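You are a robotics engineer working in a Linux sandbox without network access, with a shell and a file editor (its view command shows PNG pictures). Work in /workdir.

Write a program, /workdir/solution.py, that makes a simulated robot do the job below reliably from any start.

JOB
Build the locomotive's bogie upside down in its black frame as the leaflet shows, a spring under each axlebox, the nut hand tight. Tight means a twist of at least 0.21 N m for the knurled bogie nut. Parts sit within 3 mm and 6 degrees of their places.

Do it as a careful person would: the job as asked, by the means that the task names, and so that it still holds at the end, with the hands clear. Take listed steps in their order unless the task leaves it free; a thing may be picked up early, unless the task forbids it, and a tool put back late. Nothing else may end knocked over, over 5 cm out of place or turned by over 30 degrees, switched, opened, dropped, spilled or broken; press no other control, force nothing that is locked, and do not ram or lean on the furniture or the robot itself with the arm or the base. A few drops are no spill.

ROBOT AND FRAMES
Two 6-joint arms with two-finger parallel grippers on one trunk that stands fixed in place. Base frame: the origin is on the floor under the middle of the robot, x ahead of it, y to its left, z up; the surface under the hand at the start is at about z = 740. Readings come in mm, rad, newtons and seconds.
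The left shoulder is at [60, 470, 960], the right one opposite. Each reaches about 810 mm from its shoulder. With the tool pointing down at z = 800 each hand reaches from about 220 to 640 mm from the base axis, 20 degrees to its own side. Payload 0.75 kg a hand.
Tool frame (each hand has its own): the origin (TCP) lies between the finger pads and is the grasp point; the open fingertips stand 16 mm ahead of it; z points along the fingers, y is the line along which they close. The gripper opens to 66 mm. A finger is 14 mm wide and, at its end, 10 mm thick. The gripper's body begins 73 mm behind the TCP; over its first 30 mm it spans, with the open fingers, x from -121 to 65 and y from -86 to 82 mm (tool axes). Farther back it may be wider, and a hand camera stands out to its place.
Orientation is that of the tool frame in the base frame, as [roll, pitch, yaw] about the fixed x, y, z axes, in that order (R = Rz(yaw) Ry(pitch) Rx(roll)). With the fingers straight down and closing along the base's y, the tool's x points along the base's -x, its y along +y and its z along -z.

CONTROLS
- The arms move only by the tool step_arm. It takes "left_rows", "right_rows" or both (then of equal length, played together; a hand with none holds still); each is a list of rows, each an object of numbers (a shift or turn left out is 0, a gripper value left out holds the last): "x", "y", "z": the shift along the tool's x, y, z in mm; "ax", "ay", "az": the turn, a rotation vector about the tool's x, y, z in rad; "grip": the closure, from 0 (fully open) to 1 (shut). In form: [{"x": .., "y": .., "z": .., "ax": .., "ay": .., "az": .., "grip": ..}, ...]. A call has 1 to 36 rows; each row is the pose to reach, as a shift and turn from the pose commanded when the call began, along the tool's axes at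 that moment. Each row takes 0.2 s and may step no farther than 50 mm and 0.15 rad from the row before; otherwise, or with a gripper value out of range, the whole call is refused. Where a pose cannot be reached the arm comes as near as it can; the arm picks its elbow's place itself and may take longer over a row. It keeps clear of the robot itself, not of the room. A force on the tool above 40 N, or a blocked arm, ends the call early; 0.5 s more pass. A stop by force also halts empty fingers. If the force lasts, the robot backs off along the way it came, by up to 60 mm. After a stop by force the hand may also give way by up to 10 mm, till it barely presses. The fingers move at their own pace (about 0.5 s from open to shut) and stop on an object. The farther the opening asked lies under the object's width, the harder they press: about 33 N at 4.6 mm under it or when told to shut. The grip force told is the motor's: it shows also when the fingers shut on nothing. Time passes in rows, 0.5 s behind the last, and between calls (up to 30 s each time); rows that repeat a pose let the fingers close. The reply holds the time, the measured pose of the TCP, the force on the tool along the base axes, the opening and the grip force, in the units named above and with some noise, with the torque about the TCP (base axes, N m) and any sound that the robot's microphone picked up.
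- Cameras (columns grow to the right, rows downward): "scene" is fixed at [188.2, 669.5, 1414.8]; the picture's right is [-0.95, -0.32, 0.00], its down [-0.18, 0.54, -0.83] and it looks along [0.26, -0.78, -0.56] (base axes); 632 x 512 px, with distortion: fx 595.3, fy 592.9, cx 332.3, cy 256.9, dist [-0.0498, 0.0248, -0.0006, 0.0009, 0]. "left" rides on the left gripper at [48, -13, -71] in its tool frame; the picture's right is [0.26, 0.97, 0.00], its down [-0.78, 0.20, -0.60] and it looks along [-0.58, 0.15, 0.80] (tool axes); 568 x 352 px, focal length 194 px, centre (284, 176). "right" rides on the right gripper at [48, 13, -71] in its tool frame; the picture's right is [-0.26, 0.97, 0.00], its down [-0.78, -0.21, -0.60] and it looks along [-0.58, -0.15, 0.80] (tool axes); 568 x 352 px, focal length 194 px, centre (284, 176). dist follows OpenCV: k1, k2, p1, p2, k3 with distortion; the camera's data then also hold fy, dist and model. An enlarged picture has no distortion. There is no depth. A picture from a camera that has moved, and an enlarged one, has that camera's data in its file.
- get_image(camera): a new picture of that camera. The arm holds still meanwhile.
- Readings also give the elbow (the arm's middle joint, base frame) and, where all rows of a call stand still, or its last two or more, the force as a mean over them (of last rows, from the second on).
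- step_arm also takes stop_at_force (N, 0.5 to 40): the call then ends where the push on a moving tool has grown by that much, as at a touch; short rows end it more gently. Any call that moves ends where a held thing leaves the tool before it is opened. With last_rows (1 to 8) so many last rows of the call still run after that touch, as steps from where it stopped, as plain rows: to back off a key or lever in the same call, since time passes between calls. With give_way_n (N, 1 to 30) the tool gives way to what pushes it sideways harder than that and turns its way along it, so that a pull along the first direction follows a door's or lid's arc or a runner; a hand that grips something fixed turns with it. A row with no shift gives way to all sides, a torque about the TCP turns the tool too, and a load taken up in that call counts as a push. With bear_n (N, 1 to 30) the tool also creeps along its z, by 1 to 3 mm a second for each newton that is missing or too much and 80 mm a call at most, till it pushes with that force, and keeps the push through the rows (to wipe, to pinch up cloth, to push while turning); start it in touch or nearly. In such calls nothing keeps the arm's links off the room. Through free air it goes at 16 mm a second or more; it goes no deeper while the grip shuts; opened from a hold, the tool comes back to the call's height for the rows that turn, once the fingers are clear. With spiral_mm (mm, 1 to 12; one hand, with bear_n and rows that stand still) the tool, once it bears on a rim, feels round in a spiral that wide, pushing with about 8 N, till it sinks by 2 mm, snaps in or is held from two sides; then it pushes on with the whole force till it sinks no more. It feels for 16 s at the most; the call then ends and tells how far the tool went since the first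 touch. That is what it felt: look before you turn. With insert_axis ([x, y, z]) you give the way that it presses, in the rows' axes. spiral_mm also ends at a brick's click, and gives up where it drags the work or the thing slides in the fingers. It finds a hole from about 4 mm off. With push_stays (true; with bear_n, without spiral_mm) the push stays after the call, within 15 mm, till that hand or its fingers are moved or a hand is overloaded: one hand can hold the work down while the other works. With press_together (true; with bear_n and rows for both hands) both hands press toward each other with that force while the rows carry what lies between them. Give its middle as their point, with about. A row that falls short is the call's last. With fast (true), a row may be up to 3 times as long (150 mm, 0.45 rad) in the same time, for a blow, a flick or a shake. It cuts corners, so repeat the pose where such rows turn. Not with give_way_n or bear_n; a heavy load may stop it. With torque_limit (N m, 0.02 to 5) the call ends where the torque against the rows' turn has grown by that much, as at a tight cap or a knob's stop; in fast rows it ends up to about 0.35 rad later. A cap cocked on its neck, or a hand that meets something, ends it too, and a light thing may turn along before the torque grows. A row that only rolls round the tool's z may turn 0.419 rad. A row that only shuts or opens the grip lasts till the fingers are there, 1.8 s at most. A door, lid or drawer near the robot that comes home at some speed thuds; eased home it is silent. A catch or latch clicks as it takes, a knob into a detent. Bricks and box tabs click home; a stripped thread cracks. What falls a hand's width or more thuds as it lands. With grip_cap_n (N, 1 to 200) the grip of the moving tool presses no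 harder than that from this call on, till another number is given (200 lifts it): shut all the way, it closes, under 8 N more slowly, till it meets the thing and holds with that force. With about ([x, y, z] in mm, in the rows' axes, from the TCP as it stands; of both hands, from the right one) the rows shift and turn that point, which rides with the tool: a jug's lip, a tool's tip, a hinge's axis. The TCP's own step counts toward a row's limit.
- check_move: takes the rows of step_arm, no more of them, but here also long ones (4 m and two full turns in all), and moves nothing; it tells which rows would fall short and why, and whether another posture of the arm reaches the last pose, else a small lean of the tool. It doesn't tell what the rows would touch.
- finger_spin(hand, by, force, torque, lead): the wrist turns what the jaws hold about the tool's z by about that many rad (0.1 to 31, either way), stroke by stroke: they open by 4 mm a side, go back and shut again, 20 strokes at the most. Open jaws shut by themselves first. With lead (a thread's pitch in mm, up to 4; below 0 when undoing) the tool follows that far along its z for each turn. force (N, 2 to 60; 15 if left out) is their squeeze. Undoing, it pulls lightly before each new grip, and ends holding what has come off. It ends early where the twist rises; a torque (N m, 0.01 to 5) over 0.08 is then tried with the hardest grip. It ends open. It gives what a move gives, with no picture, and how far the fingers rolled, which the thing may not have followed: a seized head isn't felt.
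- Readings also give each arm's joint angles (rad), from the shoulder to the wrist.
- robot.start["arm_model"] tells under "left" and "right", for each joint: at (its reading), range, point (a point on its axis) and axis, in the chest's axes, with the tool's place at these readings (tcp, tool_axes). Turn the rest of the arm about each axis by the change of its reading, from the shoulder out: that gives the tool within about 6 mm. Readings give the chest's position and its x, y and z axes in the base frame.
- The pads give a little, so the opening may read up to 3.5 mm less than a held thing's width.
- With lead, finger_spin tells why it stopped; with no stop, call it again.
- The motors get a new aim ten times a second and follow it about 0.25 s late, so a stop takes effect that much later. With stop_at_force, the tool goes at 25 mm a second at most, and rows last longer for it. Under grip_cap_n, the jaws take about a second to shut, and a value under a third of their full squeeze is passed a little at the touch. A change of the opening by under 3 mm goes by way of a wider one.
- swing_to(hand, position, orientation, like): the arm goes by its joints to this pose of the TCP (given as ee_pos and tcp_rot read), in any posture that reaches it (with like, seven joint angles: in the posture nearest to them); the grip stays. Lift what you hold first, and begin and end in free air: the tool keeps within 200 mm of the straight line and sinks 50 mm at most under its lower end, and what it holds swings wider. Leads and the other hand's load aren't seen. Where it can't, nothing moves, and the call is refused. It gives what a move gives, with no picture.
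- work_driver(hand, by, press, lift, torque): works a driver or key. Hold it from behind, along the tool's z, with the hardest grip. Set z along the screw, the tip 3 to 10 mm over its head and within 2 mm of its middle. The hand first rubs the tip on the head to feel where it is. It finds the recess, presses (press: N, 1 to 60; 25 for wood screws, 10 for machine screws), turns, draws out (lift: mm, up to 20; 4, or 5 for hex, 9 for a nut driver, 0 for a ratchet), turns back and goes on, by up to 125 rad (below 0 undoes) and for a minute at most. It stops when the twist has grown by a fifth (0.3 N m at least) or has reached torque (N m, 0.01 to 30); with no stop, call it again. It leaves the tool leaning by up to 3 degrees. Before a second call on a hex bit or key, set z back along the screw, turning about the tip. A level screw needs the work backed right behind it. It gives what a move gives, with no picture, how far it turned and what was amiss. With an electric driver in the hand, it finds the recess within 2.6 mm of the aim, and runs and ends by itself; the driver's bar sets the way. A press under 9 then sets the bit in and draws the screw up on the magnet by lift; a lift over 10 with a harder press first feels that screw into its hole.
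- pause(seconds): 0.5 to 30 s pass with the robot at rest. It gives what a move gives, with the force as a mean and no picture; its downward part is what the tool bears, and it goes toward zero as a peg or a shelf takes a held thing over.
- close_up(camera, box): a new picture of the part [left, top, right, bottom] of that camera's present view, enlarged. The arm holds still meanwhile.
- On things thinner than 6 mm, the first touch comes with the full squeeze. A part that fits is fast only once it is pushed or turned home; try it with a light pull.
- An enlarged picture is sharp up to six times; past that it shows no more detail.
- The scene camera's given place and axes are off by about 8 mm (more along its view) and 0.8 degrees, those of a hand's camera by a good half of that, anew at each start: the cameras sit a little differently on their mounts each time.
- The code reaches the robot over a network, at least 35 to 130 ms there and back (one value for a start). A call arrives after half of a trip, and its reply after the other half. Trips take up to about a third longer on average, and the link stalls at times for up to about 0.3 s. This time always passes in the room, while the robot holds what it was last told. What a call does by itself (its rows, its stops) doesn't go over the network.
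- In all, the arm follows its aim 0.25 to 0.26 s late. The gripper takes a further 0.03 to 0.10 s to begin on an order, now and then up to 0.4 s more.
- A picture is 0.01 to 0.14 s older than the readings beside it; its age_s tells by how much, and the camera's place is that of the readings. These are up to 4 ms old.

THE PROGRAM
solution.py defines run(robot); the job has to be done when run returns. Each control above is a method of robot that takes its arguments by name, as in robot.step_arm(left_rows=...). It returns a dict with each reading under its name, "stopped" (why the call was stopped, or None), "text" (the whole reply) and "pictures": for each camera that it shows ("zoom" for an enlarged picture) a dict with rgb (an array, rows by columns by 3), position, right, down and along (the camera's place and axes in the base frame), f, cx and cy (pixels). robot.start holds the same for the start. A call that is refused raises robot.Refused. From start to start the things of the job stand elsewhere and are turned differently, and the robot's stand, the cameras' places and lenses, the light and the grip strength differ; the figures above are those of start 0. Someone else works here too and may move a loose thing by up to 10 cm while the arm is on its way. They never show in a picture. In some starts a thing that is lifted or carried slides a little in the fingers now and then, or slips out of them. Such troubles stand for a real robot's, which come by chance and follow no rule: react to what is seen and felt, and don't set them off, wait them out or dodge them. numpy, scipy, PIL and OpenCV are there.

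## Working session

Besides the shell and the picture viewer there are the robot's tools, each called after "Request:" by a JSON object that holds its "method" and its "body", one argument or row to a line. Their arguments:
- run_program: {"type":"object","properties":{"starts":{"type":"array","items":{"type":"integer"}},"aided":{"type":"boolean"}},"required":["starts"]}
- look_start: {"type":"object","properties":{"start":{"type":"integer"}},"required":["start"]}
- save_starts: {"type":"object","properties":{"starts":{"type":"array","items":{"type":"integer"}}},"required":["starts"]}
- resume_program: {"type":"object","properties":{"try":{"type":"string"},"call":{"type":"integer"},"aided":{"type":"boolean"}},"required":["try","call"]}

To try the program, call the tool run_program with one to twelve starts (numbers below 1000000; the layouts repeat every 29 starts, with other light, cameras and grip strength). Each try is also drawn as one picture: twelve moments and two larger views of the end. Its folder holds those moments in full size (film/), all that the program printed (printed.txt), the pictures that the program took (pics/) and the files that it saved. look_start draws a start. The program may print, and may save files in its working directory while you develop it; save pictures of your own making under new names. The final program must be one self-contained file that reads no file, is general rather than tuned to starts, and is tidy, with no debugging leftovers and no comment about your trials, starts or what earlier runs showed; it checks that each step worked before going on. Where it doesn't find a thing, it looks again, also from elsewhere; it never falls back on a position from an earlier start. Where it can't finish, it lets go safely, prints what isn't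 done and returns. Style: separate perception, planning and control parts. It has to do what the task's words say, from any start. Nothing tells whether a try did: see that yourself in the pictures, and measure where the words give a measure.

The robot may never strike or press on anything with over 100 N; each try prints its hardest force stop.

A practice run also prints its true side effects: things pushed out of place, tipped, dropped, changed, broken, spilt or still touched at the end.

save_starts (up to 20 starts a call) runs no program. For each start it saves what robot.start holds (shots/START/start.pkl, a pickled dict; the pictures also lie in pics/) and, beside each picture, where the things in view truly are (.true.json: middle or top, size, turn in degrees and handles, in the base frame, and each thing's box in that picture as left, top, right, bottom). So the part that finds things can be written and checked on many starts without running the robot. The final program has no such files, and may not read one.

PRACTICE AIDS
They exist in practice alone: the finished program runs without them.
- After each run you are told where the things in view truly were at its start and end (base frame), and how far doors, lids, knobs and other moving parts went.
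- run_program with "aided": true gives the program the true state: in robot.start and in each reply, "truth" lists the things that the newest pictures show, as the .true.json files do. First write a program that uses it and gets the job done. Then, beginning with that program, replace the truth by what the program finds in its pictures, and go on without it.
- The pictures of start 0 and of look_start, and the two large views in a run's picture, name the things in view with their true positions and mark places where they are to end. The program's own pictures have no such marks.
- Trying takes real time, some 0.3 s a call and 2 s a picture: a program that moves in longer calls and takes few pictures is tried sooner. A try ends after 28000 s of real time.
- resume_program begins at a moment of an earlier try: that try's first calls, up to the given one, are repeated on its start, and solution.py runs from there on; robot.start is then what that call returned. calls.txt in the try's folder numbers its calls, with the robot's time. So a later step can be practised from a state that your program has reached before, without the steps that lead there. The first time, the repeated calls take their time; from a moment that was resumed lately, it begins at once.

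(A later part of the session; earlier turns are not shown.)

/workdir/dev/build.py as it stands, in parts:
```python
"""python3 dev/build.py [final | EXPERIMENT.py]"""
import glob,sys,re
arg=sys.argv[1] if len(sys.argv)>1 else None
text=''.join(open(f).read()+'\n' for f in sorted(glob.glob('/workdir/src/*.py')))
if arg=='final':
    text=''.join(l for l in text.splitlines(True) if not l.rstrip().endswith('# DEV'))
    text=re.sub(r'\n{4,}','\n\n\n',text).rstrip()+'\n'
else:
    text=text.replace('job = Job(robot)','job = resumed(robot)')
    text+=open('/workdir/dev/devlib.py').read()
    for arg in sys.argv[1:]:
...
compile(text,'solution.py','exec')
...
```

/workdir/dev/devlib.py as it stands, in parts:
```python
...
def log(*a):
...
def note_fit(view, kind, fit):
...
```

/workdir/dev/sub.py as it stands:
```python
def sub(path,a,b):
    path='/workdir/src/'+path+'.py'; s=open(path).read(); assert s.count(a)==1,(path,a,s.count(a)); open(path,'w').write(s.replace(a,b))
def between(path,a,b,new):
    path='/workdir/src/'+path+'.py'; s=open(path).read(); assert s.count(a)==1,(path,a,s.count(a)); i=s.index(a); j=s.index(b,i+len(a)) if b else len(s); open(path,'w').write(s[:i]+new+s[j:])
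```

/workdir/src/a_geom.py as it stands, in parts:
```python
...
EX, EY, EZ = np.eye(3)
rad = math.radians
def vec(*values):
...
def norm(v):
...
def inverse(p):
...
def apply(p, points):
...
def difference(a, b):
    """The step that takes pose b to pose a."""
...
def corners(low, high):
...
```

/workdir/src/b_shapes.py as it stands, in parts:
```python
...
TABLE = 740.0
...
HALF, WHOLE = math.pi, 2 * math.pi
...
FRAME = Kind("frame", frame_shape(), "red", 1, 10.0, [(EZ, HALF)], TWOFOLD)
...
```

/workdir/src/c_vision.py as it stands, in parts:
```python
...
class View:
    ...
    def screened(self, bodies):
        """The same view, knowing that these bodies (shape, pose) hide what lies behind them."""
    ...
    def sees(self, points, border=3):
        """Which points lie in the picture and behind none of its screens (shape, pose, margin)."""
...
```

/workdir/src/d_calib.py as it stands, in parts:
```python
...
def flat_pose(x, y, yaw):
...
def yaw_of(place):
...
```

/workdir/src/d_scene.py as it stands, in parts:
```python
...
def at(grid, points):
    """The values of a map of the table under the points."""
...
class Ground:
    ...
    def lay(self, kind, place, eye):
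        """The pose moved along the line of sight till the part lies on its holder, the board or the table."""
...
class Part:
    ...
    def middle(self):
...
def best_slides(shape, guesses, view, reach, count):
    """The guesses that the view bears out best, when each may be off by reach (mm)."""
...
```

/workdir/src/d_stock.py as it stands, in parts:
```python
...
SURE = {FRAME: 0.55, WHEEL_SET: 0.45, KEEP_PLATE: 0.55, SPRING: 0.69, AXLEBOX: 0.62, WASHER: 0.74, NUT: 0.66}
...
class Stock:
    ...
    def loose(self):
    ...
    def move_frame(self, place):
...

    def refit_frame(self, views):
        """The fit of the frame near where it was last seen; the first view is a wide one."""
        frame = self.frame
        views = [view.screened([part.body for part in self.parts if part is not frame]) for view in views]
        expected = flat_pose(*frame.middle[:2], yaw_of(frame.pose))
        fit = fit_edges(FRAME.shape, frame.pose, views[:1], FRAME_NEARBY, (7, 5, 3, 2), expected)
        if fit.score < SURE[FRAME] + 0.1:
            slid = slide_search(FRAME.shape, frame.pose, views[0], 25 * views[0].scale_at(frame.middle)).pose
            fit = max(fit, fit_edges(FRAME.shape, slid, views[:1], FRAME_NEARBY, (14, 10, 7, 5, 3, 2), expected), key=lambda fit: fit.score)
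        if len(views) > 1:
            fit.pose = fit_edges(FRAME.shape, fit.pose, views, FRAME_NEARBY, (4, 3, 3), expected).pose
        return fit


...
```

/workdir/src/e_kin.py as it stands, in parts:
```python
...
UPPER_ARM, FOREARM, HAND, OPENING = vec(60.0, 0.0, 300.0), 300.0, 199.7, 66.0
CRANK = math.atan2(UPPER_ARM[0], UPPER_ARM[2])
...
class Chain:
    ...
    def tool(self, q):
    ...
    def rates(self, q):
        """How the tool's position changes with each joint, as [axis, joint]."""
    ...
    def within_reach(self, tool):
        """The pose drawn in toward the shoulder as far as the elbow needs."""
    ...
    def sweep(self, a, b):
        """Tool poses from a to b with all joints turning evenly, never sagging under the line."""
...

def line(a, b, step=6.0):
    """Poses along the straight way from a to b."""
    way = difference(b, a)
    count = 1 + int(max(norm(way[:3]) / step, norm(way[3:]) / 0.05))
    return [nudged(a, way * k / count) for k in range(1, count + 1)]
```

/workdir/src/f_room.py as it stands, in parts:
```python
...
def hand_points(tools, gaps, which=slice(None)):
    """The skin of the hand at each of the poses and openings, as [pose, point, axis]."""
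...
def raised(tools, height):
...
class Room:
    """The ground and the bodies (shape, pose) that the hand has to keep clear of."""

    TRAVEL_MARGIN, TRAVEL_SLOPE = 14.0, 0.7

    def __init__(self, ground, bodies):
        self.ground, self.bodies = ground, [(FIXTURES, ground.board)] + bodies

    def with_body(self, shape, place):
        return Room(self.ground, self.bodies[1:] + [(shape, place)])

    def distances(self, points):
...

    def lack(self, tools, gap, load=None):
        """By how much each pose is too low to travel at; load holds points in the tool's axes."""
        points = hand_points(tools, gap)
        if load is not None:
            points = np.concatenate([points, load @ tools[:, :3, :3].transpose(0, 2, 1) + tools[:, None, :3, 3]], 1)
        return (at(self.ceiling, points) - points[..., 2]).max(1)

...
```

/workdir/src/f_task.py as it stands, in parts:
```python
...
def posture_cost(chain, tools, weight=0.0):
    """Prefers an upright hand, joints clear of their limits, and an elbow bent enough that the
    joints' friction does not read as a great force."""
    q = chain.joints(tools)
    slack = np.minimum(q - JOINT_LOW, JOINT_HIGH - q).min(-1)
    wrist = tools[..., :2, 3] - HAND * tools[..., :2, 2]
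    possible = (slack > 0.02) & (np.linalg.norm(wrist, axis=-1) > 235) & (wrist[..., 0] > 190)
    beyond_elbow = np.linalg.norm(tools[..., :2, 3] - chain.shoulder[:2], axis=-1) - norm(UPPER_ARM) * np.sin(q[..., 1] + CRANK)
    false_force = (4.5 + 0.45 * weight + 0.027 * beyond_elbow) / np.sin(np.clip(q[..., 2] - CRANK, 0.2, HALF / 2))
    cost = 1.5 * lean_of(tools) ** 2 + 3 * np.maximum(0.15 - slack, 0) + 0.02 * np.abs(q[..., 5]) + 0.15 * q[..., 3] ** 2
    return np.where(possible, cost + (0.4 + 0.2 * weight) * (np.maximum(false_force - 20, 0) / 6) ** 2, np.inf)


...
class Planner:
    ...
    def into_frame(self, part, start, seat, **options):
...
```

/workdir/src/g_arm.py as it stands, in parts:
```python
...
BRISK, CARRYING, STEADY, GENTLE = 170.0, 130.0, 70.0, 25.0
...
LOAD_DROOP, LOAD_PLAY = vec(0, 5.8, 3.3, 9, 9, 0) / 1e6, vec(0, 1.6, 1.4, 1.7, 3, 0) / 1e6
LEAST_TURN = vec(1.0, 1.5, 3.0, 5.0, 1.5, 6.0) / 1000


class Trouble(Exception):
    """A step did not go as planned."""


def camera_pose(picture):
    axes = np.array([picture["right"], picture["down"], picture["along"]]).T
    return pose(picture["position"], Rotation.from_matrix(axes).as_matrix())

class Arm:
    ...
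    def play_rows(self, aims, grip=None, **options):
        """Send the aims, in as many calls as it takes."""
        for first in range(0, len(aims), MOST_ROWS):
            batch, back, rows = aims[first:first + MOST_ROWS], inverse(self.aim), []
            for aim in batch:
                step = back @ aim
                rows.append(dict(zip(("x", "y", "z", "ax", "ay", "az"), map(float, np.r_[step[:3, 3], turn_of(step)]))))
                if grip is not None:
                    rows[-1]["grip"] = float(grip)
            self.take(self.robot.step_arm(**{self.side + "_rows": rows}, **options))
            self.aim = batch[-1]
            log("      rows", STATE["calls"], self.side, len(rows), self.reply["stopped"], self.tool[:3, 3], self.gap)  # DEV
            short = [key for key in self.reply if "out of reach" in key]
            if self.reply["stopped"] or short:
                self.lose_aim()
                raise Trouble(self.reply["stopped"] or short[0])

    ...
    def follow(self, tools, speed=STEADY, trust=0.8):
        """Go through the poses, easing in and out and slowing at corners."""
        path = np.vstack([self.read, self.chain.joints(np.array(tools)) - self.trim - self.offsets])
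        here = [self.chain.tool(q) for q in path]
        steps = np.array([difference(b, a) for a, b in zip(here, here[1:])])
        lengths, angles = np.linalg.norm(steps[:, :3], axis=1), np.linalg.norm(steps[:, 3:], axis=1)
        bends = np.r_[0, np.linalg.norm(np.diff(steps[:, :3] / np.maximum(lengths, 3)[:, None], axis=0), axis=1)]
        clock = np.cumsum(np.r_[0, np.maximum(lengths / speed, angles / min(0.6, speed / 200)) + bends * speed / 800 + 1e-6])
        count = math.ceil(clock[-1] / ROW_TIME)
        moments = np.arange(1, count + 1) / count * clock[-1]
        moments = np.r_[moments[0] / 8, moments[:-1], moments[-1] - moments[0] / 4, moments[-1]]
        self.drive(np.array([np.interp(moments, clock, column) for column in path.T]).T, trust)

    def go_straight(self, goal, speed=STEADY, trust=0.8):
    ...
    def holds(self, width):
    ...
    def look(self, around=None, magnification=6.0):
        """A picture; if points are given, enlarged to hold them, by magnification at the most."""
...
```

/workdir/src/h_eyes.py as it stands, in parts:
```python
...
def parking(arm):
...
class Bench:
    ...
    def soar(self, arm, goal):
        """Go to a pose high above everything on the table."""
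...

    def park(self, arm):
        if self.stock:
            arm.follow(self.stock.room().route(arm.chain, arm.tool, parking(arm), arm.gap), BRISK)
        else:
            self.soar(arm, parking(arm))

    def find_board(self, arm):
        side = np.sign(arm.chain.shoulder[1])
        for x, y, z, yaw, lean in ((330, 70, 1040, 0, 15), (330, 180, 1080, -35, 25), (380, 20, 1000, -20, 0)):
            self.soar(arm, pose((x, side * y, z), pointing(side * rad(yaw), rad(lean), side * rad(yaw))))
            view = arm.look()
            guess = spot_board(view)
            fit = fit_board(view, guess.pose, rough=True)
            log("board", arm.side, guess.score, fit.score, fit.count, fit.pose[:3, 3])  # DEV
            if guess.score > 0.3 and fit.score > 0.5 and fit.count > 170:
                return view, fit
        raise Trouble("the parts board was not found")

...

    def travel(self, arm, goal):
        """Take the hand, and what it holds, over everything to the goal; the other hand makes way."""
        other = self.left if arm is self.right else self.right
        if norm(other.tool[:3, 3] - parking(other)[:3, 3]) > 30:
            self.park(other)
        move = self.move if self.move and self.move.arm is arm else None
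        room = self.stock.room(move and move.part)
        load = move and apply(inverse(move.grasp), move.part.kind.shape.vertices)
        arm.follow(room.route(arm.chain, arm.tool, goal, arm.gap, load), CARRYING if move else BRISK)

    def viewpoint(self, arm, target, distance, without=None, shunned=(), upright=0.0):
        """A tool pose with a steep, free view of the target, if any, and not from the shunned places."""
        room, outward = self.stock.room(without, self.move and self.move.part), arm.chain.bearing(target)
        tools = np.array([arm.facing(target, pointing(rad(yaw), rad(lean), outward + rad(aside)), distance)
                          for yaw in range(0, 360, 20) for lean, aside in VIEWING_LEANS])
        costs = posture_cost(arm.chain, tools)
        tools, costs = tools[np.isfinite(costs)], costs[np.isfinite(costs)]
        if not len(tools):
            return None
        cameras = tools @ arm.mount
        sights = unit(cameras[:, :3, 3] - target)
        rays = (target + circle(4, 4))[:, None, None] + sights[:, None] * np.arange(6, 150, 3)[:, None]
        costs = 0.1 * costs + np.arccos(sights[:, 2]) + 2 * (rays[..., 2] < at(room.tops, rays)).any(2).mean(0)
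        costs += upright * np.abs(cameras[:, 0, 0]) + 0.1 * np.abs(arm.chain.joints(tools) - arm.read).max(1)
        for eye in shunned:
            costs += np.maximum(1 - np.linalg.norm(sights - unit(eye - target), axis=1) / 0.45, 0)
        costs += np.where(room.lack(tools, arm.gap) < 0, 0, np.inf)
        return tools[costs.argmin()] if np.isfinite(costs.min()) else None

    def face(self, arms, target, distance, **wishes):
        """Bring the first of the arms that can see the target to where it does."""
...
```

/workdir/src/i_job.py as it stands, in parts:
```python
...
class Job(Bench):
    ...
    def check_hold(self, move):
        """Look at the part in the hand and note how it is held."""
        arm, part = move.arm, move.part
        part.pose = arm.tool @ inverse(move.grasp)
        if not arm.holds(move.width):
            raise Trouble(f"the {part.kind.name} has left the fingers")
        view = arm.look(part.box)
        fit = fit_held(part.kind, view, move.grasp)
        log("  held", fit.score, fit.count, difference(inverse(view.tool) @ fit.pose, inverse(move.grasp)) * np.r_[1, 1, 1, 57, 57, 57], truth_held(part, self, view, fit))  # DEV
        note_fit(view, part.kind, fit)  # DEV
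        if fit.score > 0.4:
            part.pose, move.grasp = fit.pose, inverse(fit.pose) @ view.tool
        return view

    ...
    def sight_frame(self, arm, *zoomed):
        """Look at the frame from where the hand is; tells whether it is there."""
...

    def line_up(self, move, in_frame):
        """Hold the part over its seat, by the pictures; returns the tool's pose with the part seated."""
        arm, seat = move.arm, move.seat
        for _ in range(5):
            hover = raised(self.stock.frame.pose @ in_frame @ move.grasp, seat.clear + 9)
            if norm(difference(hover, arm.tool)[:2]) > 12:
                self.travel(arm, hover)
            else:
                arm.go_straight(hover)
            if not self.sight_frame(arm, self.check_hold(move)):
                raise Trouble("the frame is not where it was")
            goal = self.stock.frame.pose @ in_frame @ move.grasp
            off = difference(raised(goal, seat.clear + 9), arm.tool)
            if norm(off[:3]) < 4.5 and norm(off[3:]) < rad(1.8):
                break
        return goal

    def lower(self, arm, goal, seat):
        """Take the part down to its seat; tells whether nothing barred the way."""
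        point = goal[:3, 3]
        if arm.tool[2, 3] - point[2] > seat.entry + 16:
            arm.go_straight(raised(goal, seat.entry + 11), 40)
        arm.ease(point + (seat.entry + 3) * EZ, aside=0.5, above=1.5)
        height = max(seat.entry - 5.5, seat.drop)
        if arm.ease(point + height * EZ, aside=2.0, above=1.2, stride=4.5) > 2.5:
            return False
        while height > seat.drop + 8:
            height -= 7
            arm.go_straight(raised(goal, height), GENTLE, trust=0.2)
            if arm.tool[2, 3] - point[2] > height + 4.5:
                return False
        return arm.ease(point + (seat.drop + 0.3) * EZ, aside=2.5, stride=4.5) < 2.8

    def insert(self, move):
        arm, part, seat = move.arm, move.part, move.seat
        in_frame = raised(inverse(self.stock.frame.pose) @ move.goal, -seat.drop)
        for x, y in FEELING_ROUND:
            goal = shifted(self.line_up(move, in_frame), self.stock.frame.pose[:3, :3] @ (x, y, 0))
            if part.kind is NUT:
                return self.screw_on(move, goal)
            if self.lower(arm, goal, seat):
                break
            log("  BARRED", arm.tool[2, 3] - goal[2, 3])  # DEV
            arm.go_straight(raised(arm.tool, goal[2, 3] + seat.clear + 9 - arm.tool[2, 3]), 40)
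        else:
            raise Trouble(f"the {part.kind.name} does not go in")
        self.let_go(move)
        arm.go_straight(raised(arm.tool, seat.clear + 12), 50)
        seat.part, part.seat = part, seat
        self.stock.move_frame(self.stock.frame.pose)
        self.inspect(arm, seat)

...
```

```bash
cd /workdir
python3 - <<'EOF'
exec(open('dev/sub.py').read())
sub('e_kin','''def line(a, b''','''def leverage(q):
    """How much a stretched elbow magnifies the joints' friction in the force that is read."""
    return 1 / np.sin(np.clip(q[..., 2] - CRANK, 0.2, HALF / 2))


def false_force(q, weight):
    """The force (N) that friction may show in a slow move through free air."""
    pitch, swivel, bend = q[..., 1] + q[..., 2], q[..., 3], q[..., 4]
    beyond_elbow = (FOREARM + HAND * np.cos(bend)) * np.sin(pitch) + HAND * np.sin(bend) * np.cos(swivel) * np.cos(pitch)
    return 3 + (4.5 + 0.45 * weight + 0.027 * beyond_elbow) * leverage(q)


def line(a, b''')
between('f_task','    beyond_elbow = np.linalg','    cost = 1.5 * lean','')
sub('f_task','np.maximum(false_force - 20, 0)','np.maximum(false_force(q, weight) - 23, 0)')
sub('f_task','''"""Prefers an upright hand, joints clear of their limits, and an elbow bent enough that the
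    joints' friction does not read as a great force."""''','''"""Prefers an upright hand, joints clear of their limits and an elbow that is well bent."""''')
sub('g_arm','''        """Go through the poses, easing in and out and slowing at corners."""''','''        """Go through the poses, easing in and out, and slowing at corners and where the joints' drag
        would be read as a blow."""''')
sub('g_arm','''        clock = np.cumsum(np.r_[0, np.maximum(lengths / speed, angles / min(0.6, speed / 200)) + bends * speed / 800 + 1e-6])
''','''        drag = np.abs(np.diff(path, axis=0) @ DRAG) * leverage(path[1:]) * (1 + 0.1 * self.load)
        spare = np.maximum(FORCE_LIMIT - false_force(path[1:], self.load), 5)
        times = np.max([lengths / speed, angles / min(0.6, speed / 200), drag / spare], 0)
        clock = np.cumsum(np.r_[0, times + bends * speed / 600 + 1e-6])
''')
sub('g_arm','LEAST_TURN =','DRAG, FORCE_LIMIT = vec(0, -13.0, 24.0, 0, 0, 0), 38.0\nLEAST_TURN =')
sub('g_arm','''class Trouble(Exception):
    """A step did not go as planned."""
''','''class Trouble(Exception):
    """A step did not go as planned."""


class Stopped(Trouble):
    """A move was cut short."""
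''')
sub('g_arm','raise Trouble(self.reply["stopped"] or short[0])','raise Stopped(self.reply["stopped"] or short[0])')
sub('f_room','TRAVEL_MARGIN, TRAVEL_SLOPE = 14.0, 0.7','TRAVEL_MARGIN, TRAVEL_SLOPE, TRAVEL_FLOOR = 16.0, 0.7, TABLE + 100')
between('f_room','    def lack(',None,'''    def lack(self, tools, gap, load=None, floor=0.0):
        """By how much each pose is too low to travel at; load holds points in the tool's axes."""
        points = hand_points(tools, gap)
        if load is not None:
            points = np.concatenate([points, load @ tools[:, :3, :3].transpose(0, 2, 1) + tools[:, None, :3, 3]], 1)
        return (np.maximum(at(self.ceiling, points), np.reshape(floor, (-1, 1))) - points[..., 2]).max(1)

    def route(self, chain, start, goal, gap, load=None):
        """Poses from the start up, over all that stands in the way or may have been put there, and down to the goal."""
        way = np.array([start] + chain.sweep(start, goal))
        along = np.cumsum(np.r_[0, np.linalg.norm(np.diff(way[:, :2, 3], axis=0), axis=1)])
        lifted, floor = way, self.TRAVEL_FLOOR * (np.minimum(along, along[-1] - along) > 30)
        for _ in range(2):
            least = lifted[:, 2, 3] + self.lack(lifted, gap, load, floor)
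            heights = (least - self.TRAVEL_SLOPE * np.abs(along[:, None] - along)).max(1)
            heights = np.maximum(heights, lifted[:, 2, 3])
            lifted = np.array([chain.within_reach(tool) for tool in raised(way, heights - way[:, 2, 3])])
        return line(start, lifted[0]) + list(lifted[1:]) + line(lifted[-1], goal)
''')
between('h_eyes','    def park(self, arm):','    def find_board','''    def park(self, arm):
        if self.stock:
            self.cross(arm, parking(arm))
        else:
            self.soar(arm, parking(arm))

''')
between('h_eyes','    def travel(self','    def viewpoint','''    def cross(self, arm, goal):
        """Take the hand, and what it holds, over everything to the goal; after a stop, once more and slowly."""
        move = self.move if self.move and self.move.arm is arm else None
        room = self.stock.room(move and move.part)
        load = move and apply(inverse(move.grasp), move.part.kind.shape.vertices)
        try:
            arm.follow(room.route(arm.chain, arm.tool, goal, arm.gap, load), CARRYING if move else BRISK)
        except Stopped:
            if move:
                self.feel_hold(move)
            arm.go_straight(raised(arm.tool, 35), GENTLE)
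            arm.follow(room.route(arm.chain, arm.tool, goal, arm.gap, load), STEADY)
        if move:
            self.feel_hold(move)

    def feel_hold(self, move):
        """Note where the carried part now is, provided that the fingers still hold it."""
        move.part.pose = move.arm.tool @ inverse(move.grasp)
        if not move.arm.holds(move.width):
            raise Trouble(f"the {move.part.kind.name} has left the fingers")

    def travel(self, arm, goal):
        """Cross to the goal when the other hand has made way."""
        other = self.left if arm is self.right else self.right
        if norm(other.tool[:3, 3] - parking(other)[:3, 3]) > 30:
            self.park(other)
        self.cross(arm, goal)

''')
sub('i_job','''        part.pose = arm.tool @ inverse(move.grasp)
        if not arm.holds(move.width):
            raise Trouble(f"the {part.kind.name} has left the fingers")
''','''        self.feel_hold(move)
''')
sub('d_stock','''    def refit_frame(self''','''    def hunt_frame(self, view):
        """The fit of the frame after it has been moved."""
        frame = self.frame
        guesses = [flat_pose(*frame.middle[:2] + (x, y), yaw_of(frame.pose) + yaw)
                   for x in (-70, 0, 70) for y in (-70, 0, 70) for yaw in np.radians(np.arange(-84, 85, 8))]
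        guesses = [guess for guess in guesses if view.sees(guess[None, :3, 3] + 30 * EZ, 20)[0]] or [frame.pose]
        fits, before = [], frame.pose
        for slid in best_slides(FRAME.shape, guesses, view.screened([part.body for part in self.loose()]), 42, 4):
            self.move_frame(self.ground.lay(FRAME, slid.pose, view.eye))
            fits.append(self.refit_frame([view]))
        self.move_frame(before)
        return max(fits, key=lambda fit: fit.score * (fit.count > 300))

    def refit_frame(self''')
between('i_job','    def line_up(','    def lower(','''    def find_frame(self, arm):
        """Look for the frame from higher up, and then from other sides."""
        stock, eyes = self.stock, []
        self.travel(arm, arm.chain.within_reach(raised(arm.tool, TABLE + 240 - arm.tool[2, 3])))
        for _ in range(4):
            view = arm.look()
            fit = stock.hunt_frame(view)
            log("  hunt", fit.score, fit.count, difference(fit.pose, stock.frame.pose) * np.r_[1, 1, 1, 57, 57, 57])  # DEV
            note_fit(view, FRAME, fit)  # DEV
            if fit.score > SURE[FRAME] and fit.count > 300:
                return stock.move_frame(fit.pose)
            eyes.append(view.eye)
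            self.face([arm], stock.frame.middle, 330, shunned=eyes)
        raise Trouble("the frame was not found")

    def reach_frame(self, move):
        """Bring the part high over its seat; if the frame has moved much, plan the placing anew."""
        arm, stock, before = move.arm, self.stock, self.stock.frame.pose
        in_frame = inverse(before) @ move.goal
        self.travel(arm, arm.chain.within_reach(raised(move.goal @ move.grasp, move.seat.clear + 34 - move.seat.drop)))
        if not self.sight_frame(arm):
            self.find_frame(arm)
        if norm(difference(stock.frame.pose, before) * (1, 1, 1, 100, 100, 100)) > 15:
            anew = self.planner.into_frame(move.part, move.start, move.seat, held=move)
            if not anew:
                raise Trouble(f"the {move.part.kind.name} needs another grasp")
            in_frame, move.release = inverse(stock.frame.pose) @ anew.goal, anew.release
        return raised(in_frame, -move.seat.drop)

    def line_up(self, move, in_frame):
        """Hold the part over its seat, by the pictures; returns the tool's pose with the part seated."""
        arm, seat = move.arm, move.seat
        for _ in range(5):
            hover = arm.chain.within_reach(raised(self.stock.frame.pose @ in_frame @ move.grasp, seat.clear + 9))
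            if norm(difference(hover, arm.tool)[:2]) > 12:
                self.travel(arm, hover)
            else:
                arm.go_straight(hover)
            if not self.sight_frame(arm, self.check_hold(move)):
                self.find_frame(arm)
                continue
            goal = self.stock.frame.pose @ in_frame @ move.grasp
            off = difference(raised(goal, seat.clear + 9), arm.tool)
            if norm(off[:3]) < 4.5 and norm(off[3:]) < rad(1.8):
                return goal
        raise Trouble(f"the {move.part.kind.name} could not be lined up")

''')
sub('i_job','in_frame = raised(inverse(self.stock.frame.pose) @ move.goal, -seat.drop)','in_frame = self.reach_frame(move)')
EOF
python3 dev/build.py 020_10/job_0635.pk
```

```text
2532 lines
```

Request:
{"method": "resume_program", "body": {
  "try": "020_start10",
  "call": 635,
  "aided": true
}}

```text
start 10: the program ran to its end; ended at 949 s after 46 calls; force stops 4, the hardest at 40 N; side effects: bg wheels1 is still touched; picture: runs/030_start10/film.png
truly, at the start (base frame, mm): bogie frame middle [523.0, -347.0, 779.0], turned -12.0 degrees; bogie spring middle [514.0, 219.0, 757.0], turned 65.0 degrees; bronze axlebox middle [467.0, -126.0, 761.0], turned -25.0 degrees; bogie spring middle [379.0, 62.0, 757.0], turned -115.0 degrees; bronze axlebox middle [447.0, 199.0, 761.0], turned 52.0 degrees; bogie spring middle [326.0, 95.0, 747.0], turned 71.0 degrees; bronze axlebox middle [477.0, -175.0, 751.0], turned 144.0 degrees; bogie spring middle [413.0, -165.0, 747.0], turned -15.0 degrees; bronze axlebox middle [349.0, -168.0, 751.0], turned 1.0 degrees; wheel set middle [598.0, 220.0, 783.0], turned 90.0 degrees; wheel set middle [545.0,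 64.0, 791.0], turned -90.0 degrees; keep plate middle [525.0, -50.0, 764.0], turned 0.0 degrees; thick washer middle [387.0, -45.0, 760.0], turned -90.0 degrees; knurled bogie nut middle [342.0, -104.0, 752.0], turned 3.0 degrees; bogie parts board middle [487.0, 45.0, 766.0], turned -90.0 degrees; bogie leaflet middle [766.0, -187.0, 873.0], turned -83.0 degrees
truly, at the end (base frame, mm): bogie frame middle [533.0, -351.0, 779.0], turned -8.0 degrees; bronze axlebox middle [588.0, -389.0, 779.0], turned -8.0 degrees; bronze axlebox middle [596.0, -330.0, 779.0], turned -9.0 degrees; bronze axlebox middle [477.0, -314.0, 779.0], turned 172.0 degrees; bronze axlebox middle [469.0, -373.0, 779.0], turned -8.0 degrees; wheel set middle [598.0, 220.0, 783.0], turned 90.0 degrees; wheel set middle [439.0, 48.0, 789.0], turned -179.0 degrees; keep plate middle [525.0, -50.0, 764.0], turned 0.0 degrees; thick washer middle [387.0, -45.0, 760.0], turned -90.0 degrees; knurled bogie nut middle [342.0, -104.0, 752.0], turned 3.0 degrees; bogie parts board middle [487.0, 45.0, 766.0], turned -90.0 degrees; whistle disc middle [509.0, 343.0, 758.0], turned -90.0 degrees; valve bonnet middle [513.0, 465.0, 768.0], turned -90.0 degrees; pivot pin middle [510.0, 530.0, 761.0], turned -90.0 degrees; copper washer middle [513.0, 400.0, 759.0], turned -90.0 degrees; whistle bowl middle [577.0, 345.0, 799.0], turned -90.0 degrees
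Not done: stopped in row 3 (right hand): the force on the tool passed its limit at 40 N (the readings are from after the stop); the commanded pose is now the measured one
```

```bash
cd /workdir; python3 dev/lg.py 030_10 'PLAN|TROUBLE|SEATED|BARRED|LOST|!!|sight|grip|held|heave|frame|spin|nut|hunt' '' 80 2>&1| cut -c1-220
```

```text
PLAN wheel set left table [549.0 63.4 791.4] [448. 48. 788.6] cost 1.8 lean [30.8 7.5] 13.0 27.0 22.0 [-0. -0. 6.] t 817.6 cpu 7.3
  sight 0.66 False [549.4 63.2 789.9] [0.37 -0.15 -1.4] true [548.7 62.7 791.] tilt 11
  grip 0.04 12.7 13.0 [-0.71 -0.59 0.25 -0.05 -0.38 0.23]
    heave [-0.51 0.2 2.5] [8.2, -5.9, -13.0]
    heave [-0.1 0.01 1.3] [10.8, -7.7, -12.8]
  !! 652 step_arm stopped in row 5 (left hand): the force on the tool passed its limit at 40 N (the readings are from after the stop); the commanded pose is now the measured one {}
  !! 653 step_arm stopped in row 9 (left hand): the force on the tool passed its limit at 40 N (the readings are from after the stop); the commanded pose is now the measured one {}
TROUBLE stopped in row 9 (left hand): the force on the tool passed its limit at 40 N (the readings are from after the stop); the commanded pose is now the measured one
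  !! 654 step_arm None {}
  !! 655 step_arm None {}
  held 0.5 389 [0.05 0.29 -0.71 -0. 0.14 -0.] true-fit [1.2 -0.76 -0.62] tilt 42/1
  !! 657 step_arm None {}
  !! 658 step_arm None {}
  !! 659 step_arm None {}
  !! 660 step_arm None {}
  !! 661 step_arm None {}
  !! 662 step_arm None {}
  !! 663 step_arm None {}
  !! 664 step_arm None {}
  !! 665 step_arm None {}
PLAN wheel set right seat [449.0 47.7 788.6] [476.3 -344.7 784.9] cost 1.0 lean [33.2 14.6] 13.0 27.0 22.0 [0. -0. 6.] t 876.4 cpu 9.5
  !! 666 step_arm None {}
  !! 667 step_arm None {}
  !! 668 step_arm None {}
  sight 0.7 False [444.6 49.7 786.6] [-4.4 1.9 -1.9] true [444.7 49.1 789.] tilt 45
  !! 670 step_arm None {}
  !! 671 step_arm None {}
  !! 672 step_arm None {}
  !! 673 step_arm None {}
  !! 674 step_arm None {}
  grip 0.56 12.5 13.0 [0.7 -0.75 0.16 0.76 -0.55 0.1]
  !! 675 step_arm None {}
  !! 676 step_arm None {}
  !! 677 step_arm None {}
    heave [-0.58 1.3 6.4] [11.1, 17.3, -15.6]
  !! 678 step_arm None {}
    heave [1.1 1.9 6.5] [11.4, 17.3, -17.4]
  !! 679 step_arm None {}
    heave [1.5 0. 5.6] [15.2, 24.4, -19.6]
  !! 680 step_arm stopped in row 2 (right hand): the force on the tool passed its limit at 40 N (the readings are from after the stop); the commanded pose is now the measured one {}
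TROUBLE stopped in row 2 (right hand): the force on the tool passed its limit at 40 N (the readings are from after the stop); the commanded pose is now the measured one
  !! 681 step_arm stopped in row 3 (right hand): the force on the tool passed its limit at 40 N (the readings are from after the stop); the commanded pose is now the measured one {}
```

```bash
cd /workdir && ls && wc -l src/*.py
```

```text
dev
pics
runs
shots
solution.py
src
start0
   218 src/a_geom.py
   188 src/b_shapes.py
   204 src/c_vision.py
   101 src/d_calib.py
   289 src/d_scene.py
   134 src/d_stock.py
    93 src/e_kin.py
   150 src/f_room.py
   346 src/f_task.py
   210 src/g_arm.py
   213 src/h_eyes.py
   298 src/i_job.py
  2444 total
```

```bash
cd /workdir && cat src/g_arm.py
```

```text
# ======================================================================================
# Control: one arm, its gripper and its camera
# ======================================================================================

ROW_TIME, MOST_ROWS = 0.2, 36
CLEAR_PIXEL = (284, 80)
BRISK, CARRYING, STEADY, GENTLE = 170.0, 130.0, 70.0, 25.0
PLAY = vec(2.2, 13.0, 5.5, 2.5, 3.0, 3.3) / 1000
DROOP = vec(0, 0.08, 0.02, 0, 0, 0) / 1000
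LOAD_DROOP, LOAD_PLAY = vec(0, 5.8, 3.3, 9, 9, 0) / 1e6, vec(0, 1.6, 1.4, 1.7, 3, 0) / 1e6
DRAG, FORCE_LIMIT = vec(0, -13.0, 24.0, 0, 0, 0), 38.0
LEAST_TURN = vec(1.0, 1.5, 3.0, 5.0, 1.5, 6.0) / 1000


class Trouble(Exception):
    """A step did not go as planned."""


class Stopped(Trouble):
    """A move was cut short."""


def camera_pose(picture):
    axes = np.array([picture["right"], picture["down"], picture["along"]]).T
    return pose(picture["position"], Rotation.from_matrix(axes).as_matrix())


class Arm:
    """Moves one tool through true poses, making up for the joints' offsets and friction."""

    def __init__(self, robot, side):
        self.robot, self.side = robot, side
        start = robot.start
        self.chain = Chain(vec(*start["chest position"]) + start["arm_model"][side]["point"][1])
        self.offsets, self.trim = np.zeros(6), np.zeros(6)
        self.take(start)
        self.aim = self.chain.tool(self.read)
        self.nominal_mount = inverse(self.aim) @ camera_pose(start["pictures"][side])
        self.mount = self.nominal_mount
        self.sag, self.heading, self.load = vec(0, 0.033, 0.008, 0, 0, 0), np.zeros(6), 0.0
        self.picture_size = vec(*start["pictures"][side]["rgb"].shape[1::-1])
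        self.lens = {key: start["pictures"][side][key] for key in ("f", "cx", "cy")}

    def take(self, reply):
        axes = Rotation.from_euler("xyz", reply[self.side + "_tcp_rot"]).as_matrix()
        self.read = self.chain.joints(pose(reply[self.side + "_ee_pos"], axes))
        self.gap = reply[self.side + "_finger_gap"]
        self.reply = reply

    @property
    def tool(self):
        return self.chain.tool(self.read + self.trim + self.offsets)

    # ---- moving ----

    def play_rows(self, aims, grip=None, **options):
        """Send the aims, in as many calls as it takes."""
        for first in range(0, len(aims), MOST_ROWS):
            batch, back, rows = aims[first:first + MOST_ROWS], inverse(self.aim), []
            for aim in batch:
                step = back @ aim
                rows.append(dict(zip(("x", "y", "z", "ax", "ay", "az"), map(float, np.r_[step[:3, 3], turn_of(step)]))))
                if grip is not None:
                    rows[-1]["grip"] = float(grip)
            self.take(self.robot.step_arm(**{self.side + "_rows": rows}, **options))
            self.aim = batch[-1]
            log("      rows", STATE["calls"], self.side, len(rows), self.reply["stopped"], self.tool[:3, 3], self.gap)  # DEV
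            short = [key for key in self.reply if "out of reach" in key]
            if self.reply["stopped"] or short:
                self.lose_aim()
                raise Stopped(self.reply["stopped"] or short[0])

    def lose_aim(self):
        self.aim = self.chain.tool(self.read)

    def lead(self, q):
        """How far each joint's aim has to lie beyond its angle, against weight and friction."""
        lift = self.chain.rates(q)[2]
        return self.sag + (DROOP + self.load * LOAD_DROOP) * lift + self.heading * (PLAY + self.load * LOAD_PLAY * np.abs(lift))

    def drive(self, way, trust):
        """Take the joints through the angles, each with its lead.

        A joint that has next to no way to go keeps its aim. Trust is the weight that the lag
        seen at the end gets in the estimate of the sag.
        """
        aim, last, moved, aims = self.chain.joints(self.aim), self.read.copy(), np.zeros(6, bool), []
        for index, q in enumerate(way):
            ahead = way[min(index + 2, len(way) - 1)] - last
            going = np.abs(ahead) > LEAST_TURN
            self.heading[going], last[going] = np.sign(ahead)[going], q[going]
            moved |= going
            aim = np.where(moved, q + self.lead(q), aim)
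            aims.append(self.chain.tool(aim))
        self.play_rows(aims)
        note_lag(self, aim, moved, trust, way)  # DEV
        self.sag += trust * moved * (aim - self.read - self.lead(self.read))

    def bear(self, load):
        """Take up or hand over a weight (N) without moving."""
        aim, change = self.chain.joints(self.aim), (load - self.load) * LOAD_DROOP * self.chain.rates(self.read)[2]
        self.load = load
        if np.abs(change).max() > 0.002:
            self.play_rows([self.chain.tool(aim + share * change) for share in (0.5, 1)])

    def follow(self, tools, speed=STEADY, trust=0.8):
        """Go through the poses, easing in and out, and slowing at corners and where the joints' drag
        would be read as a blow."""
        path = np.vstack([self.read, self.chain.joints(np.array(tools)) - self.trim - self.offsets])
        here = [self.chain.tool(q) for q in path]
        steps = np.array([difference(b, a) for a, b in zip(here, here[1:])])
        lengths, angles = np.linalg.norm(steps[:, :3], axis=1), np.linalg.norm(steps[:, 3:], axis=1)
        bends = np.r_[0, np.linalg.norm(np.diff(steps[:, :3] / np.maximum(lengths, 3)[:, None], axis=0), axis=1)]
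        drag = np.abs(np.diff(path, axis=0) @ DRAG) * leverage(path[1:]) * (1 + 0.1 * self.load)
        spare = np.maximum(FORCE_LIMIT - false_force(path[1:], self.load), 5)
        times = np.max([lengths / speed, angles / min(0.6, speed / 200), drag / spare], 0)
        clock = np.cumsum(np.r_[0, times + bends * speed / 600 + 1e-6])
        count = math.ceil(clock[-1] / ROW_TIME)
        moments = np.arange(1, count + 1) / count * clock[-1]
        moments = np.r_[moments[0] / 8, moments[:-1], moments[-1] - moments[0] / 4, moments[-1]]
        self.drive(np.array([np.interp(moments, clock, column) for column in path.T]).T, trust)

    def go_straight(self, goal, speed=STEADY, trust=0.8):
        self.follow([self.chain.within_reach(tool) for tool in line(self.tool, goal)], speed, trust)

    def creep(self, shift, trust=0.45):
        """Shift the tool by a few millimetres with three joints only, so that the others stay stuck."""
        rates = self.chain.rates(self.read)
        used = max(([0, 1, 4], [0, 1, 3]), key=lambda used: abs(np.linalg.det(rates[:, used])))
        rates, step = rates[:, used], np.zeros(6)
        step[used] = np.linalg.solve(rates.T @ rates + 100 * np.eye(3), rates.T @ shift)
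        count = max(2, math.ceil(norm(shift) / GENTLE / ROW_TIME))
        self.drive([self.read + step * k / count for k in range(1, count + 1)], trust)

    def ease(self, point, aside=0.7, above=0.9, stride=4.0, rounds=10):
        """Creep to the point, to within so much aside and above, or till something bars the way down.

        Tells how far above the point the tool has ended.
        """
        stalls = 0
        for _ in range(rounds):
            start, sag = self.tool[:3, 3], self.sag.copy()
            way = point - start
            if norm(way[:2]) < aside and -2 * above < -way[2] < above or stalls == 2:
                break
            way[2] = np.clip(way[2], -stride, stride) if not -2 * above < -way[2] < above else 0
            self.creep(way)
            barred = way[2] < -0.8 and start[2] - self.tool[2, 3] < -0.25 * way[2]
            stalls = stalls + 1 if barred else 0
            if barred and way[2] < -2:
                self.sag = sag
            log("    ease", way, point - self.tool[:3, 3], self.reply[self.side + "_force"], stalls)  # DEV
        return self.tool[2, 3] - point[2]

    def heave(self, height):
        """Creep straight up, pulling the harder the longer the tool stays down."""
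        goal, aim = self.tool[:3, 3] + height * EZ, self.chain.joints(self.aim)
        self.heading[1:3] = -1
        aim[1:3] = (self.read + self.lead(self.read))[1:3]
        self.play_rows([self.chain.tool(aim)] * 2)
        for _ in range(10):
            way = goal - self.tool[:3, 3]
            if way[2] < 2:
                return
            self.creep(np.clip(way, -5, 5), trust=0.9)
            log("    heave", goal - self.tool[:3, 3], self.reply[self.side + "_force"])  # DEV
        raise Trouble("the part does not come up")

    def open_to(self, gap):
        self.play_rows([self.aim] * 2, grip=np.clip(1 - gap / OPENING, 0, 1))

    def holds(self, width):
        return width - 4.5 < self.gap < width + 2.5

    # ---- looking ----

    def camera_at(self, tool):
        return tool @ self.mount

    def facing(self, target, axes, distance, pixel=CLEAR_PIXEL):
        """The tool pose with these axes whose camera has the target at that pixel and distance."""
        ray = unit(vec(pixel[0] - self.lens["cx"], pixel[1] - self.lens["cy"], self.lens["f"]))
        return pose(target - axes @ apply(self.mount, distance * ray), axes)

    def look(self, around=None, magnification=6.0):
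        """A picture; if points are given, enlarged to hold them, by magnification at the most."""
        if around is None:
            picture = self.robot.get_image(camera=self.side)["pictures"][self.side]
        else:
            local = apply(inverse(self.camera_at(self.tool)), np.atleast_2d(around))
            pixels = vec(self.lens["cx"], self.lens["cy"]) + self.lens["f"] * local[:, :2] / np.maximum(local[:, 2:], 20)
            pixels = np.clip(pixels, 0, self.picture_size)
            half = self.picture_size / 2 * np.clip((np.ptp(pixels, axis=0) / self.picture_size).max(), 1 / magnification, 1)
            middle = np.clip((pixels.min(0) + pixels.max(0)) / 2, half, self.picture_size - half)
            box = [float(v) for v in np.r_[middle - half, middle + half]]
            picture = self.robot.close_up(camera=self.side, box=box)["pictures"]["zoom"]
        shown = self.chain.joints(camera_pose(picture) @ inverse(self.nominal_mount))
        self.trim = shown - self.read
        view = View(picture, None)
        view.joints, view.gap, view.side = shown, self.gap, self.side
        self.orient(view)
        keep_view(view, picture)  # DEV
        return view

    def orient(self, view):
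        """Give the view its camera's pose and the fingers that screen it, by the present calibration."""
        view.tool = self.chain.tool(view.joints + self.offsets)
        view.camera = self.camera_at(view.tool)
        view.screens = [(fingers(round(view.gap)), view.tool, 0.8)]
```

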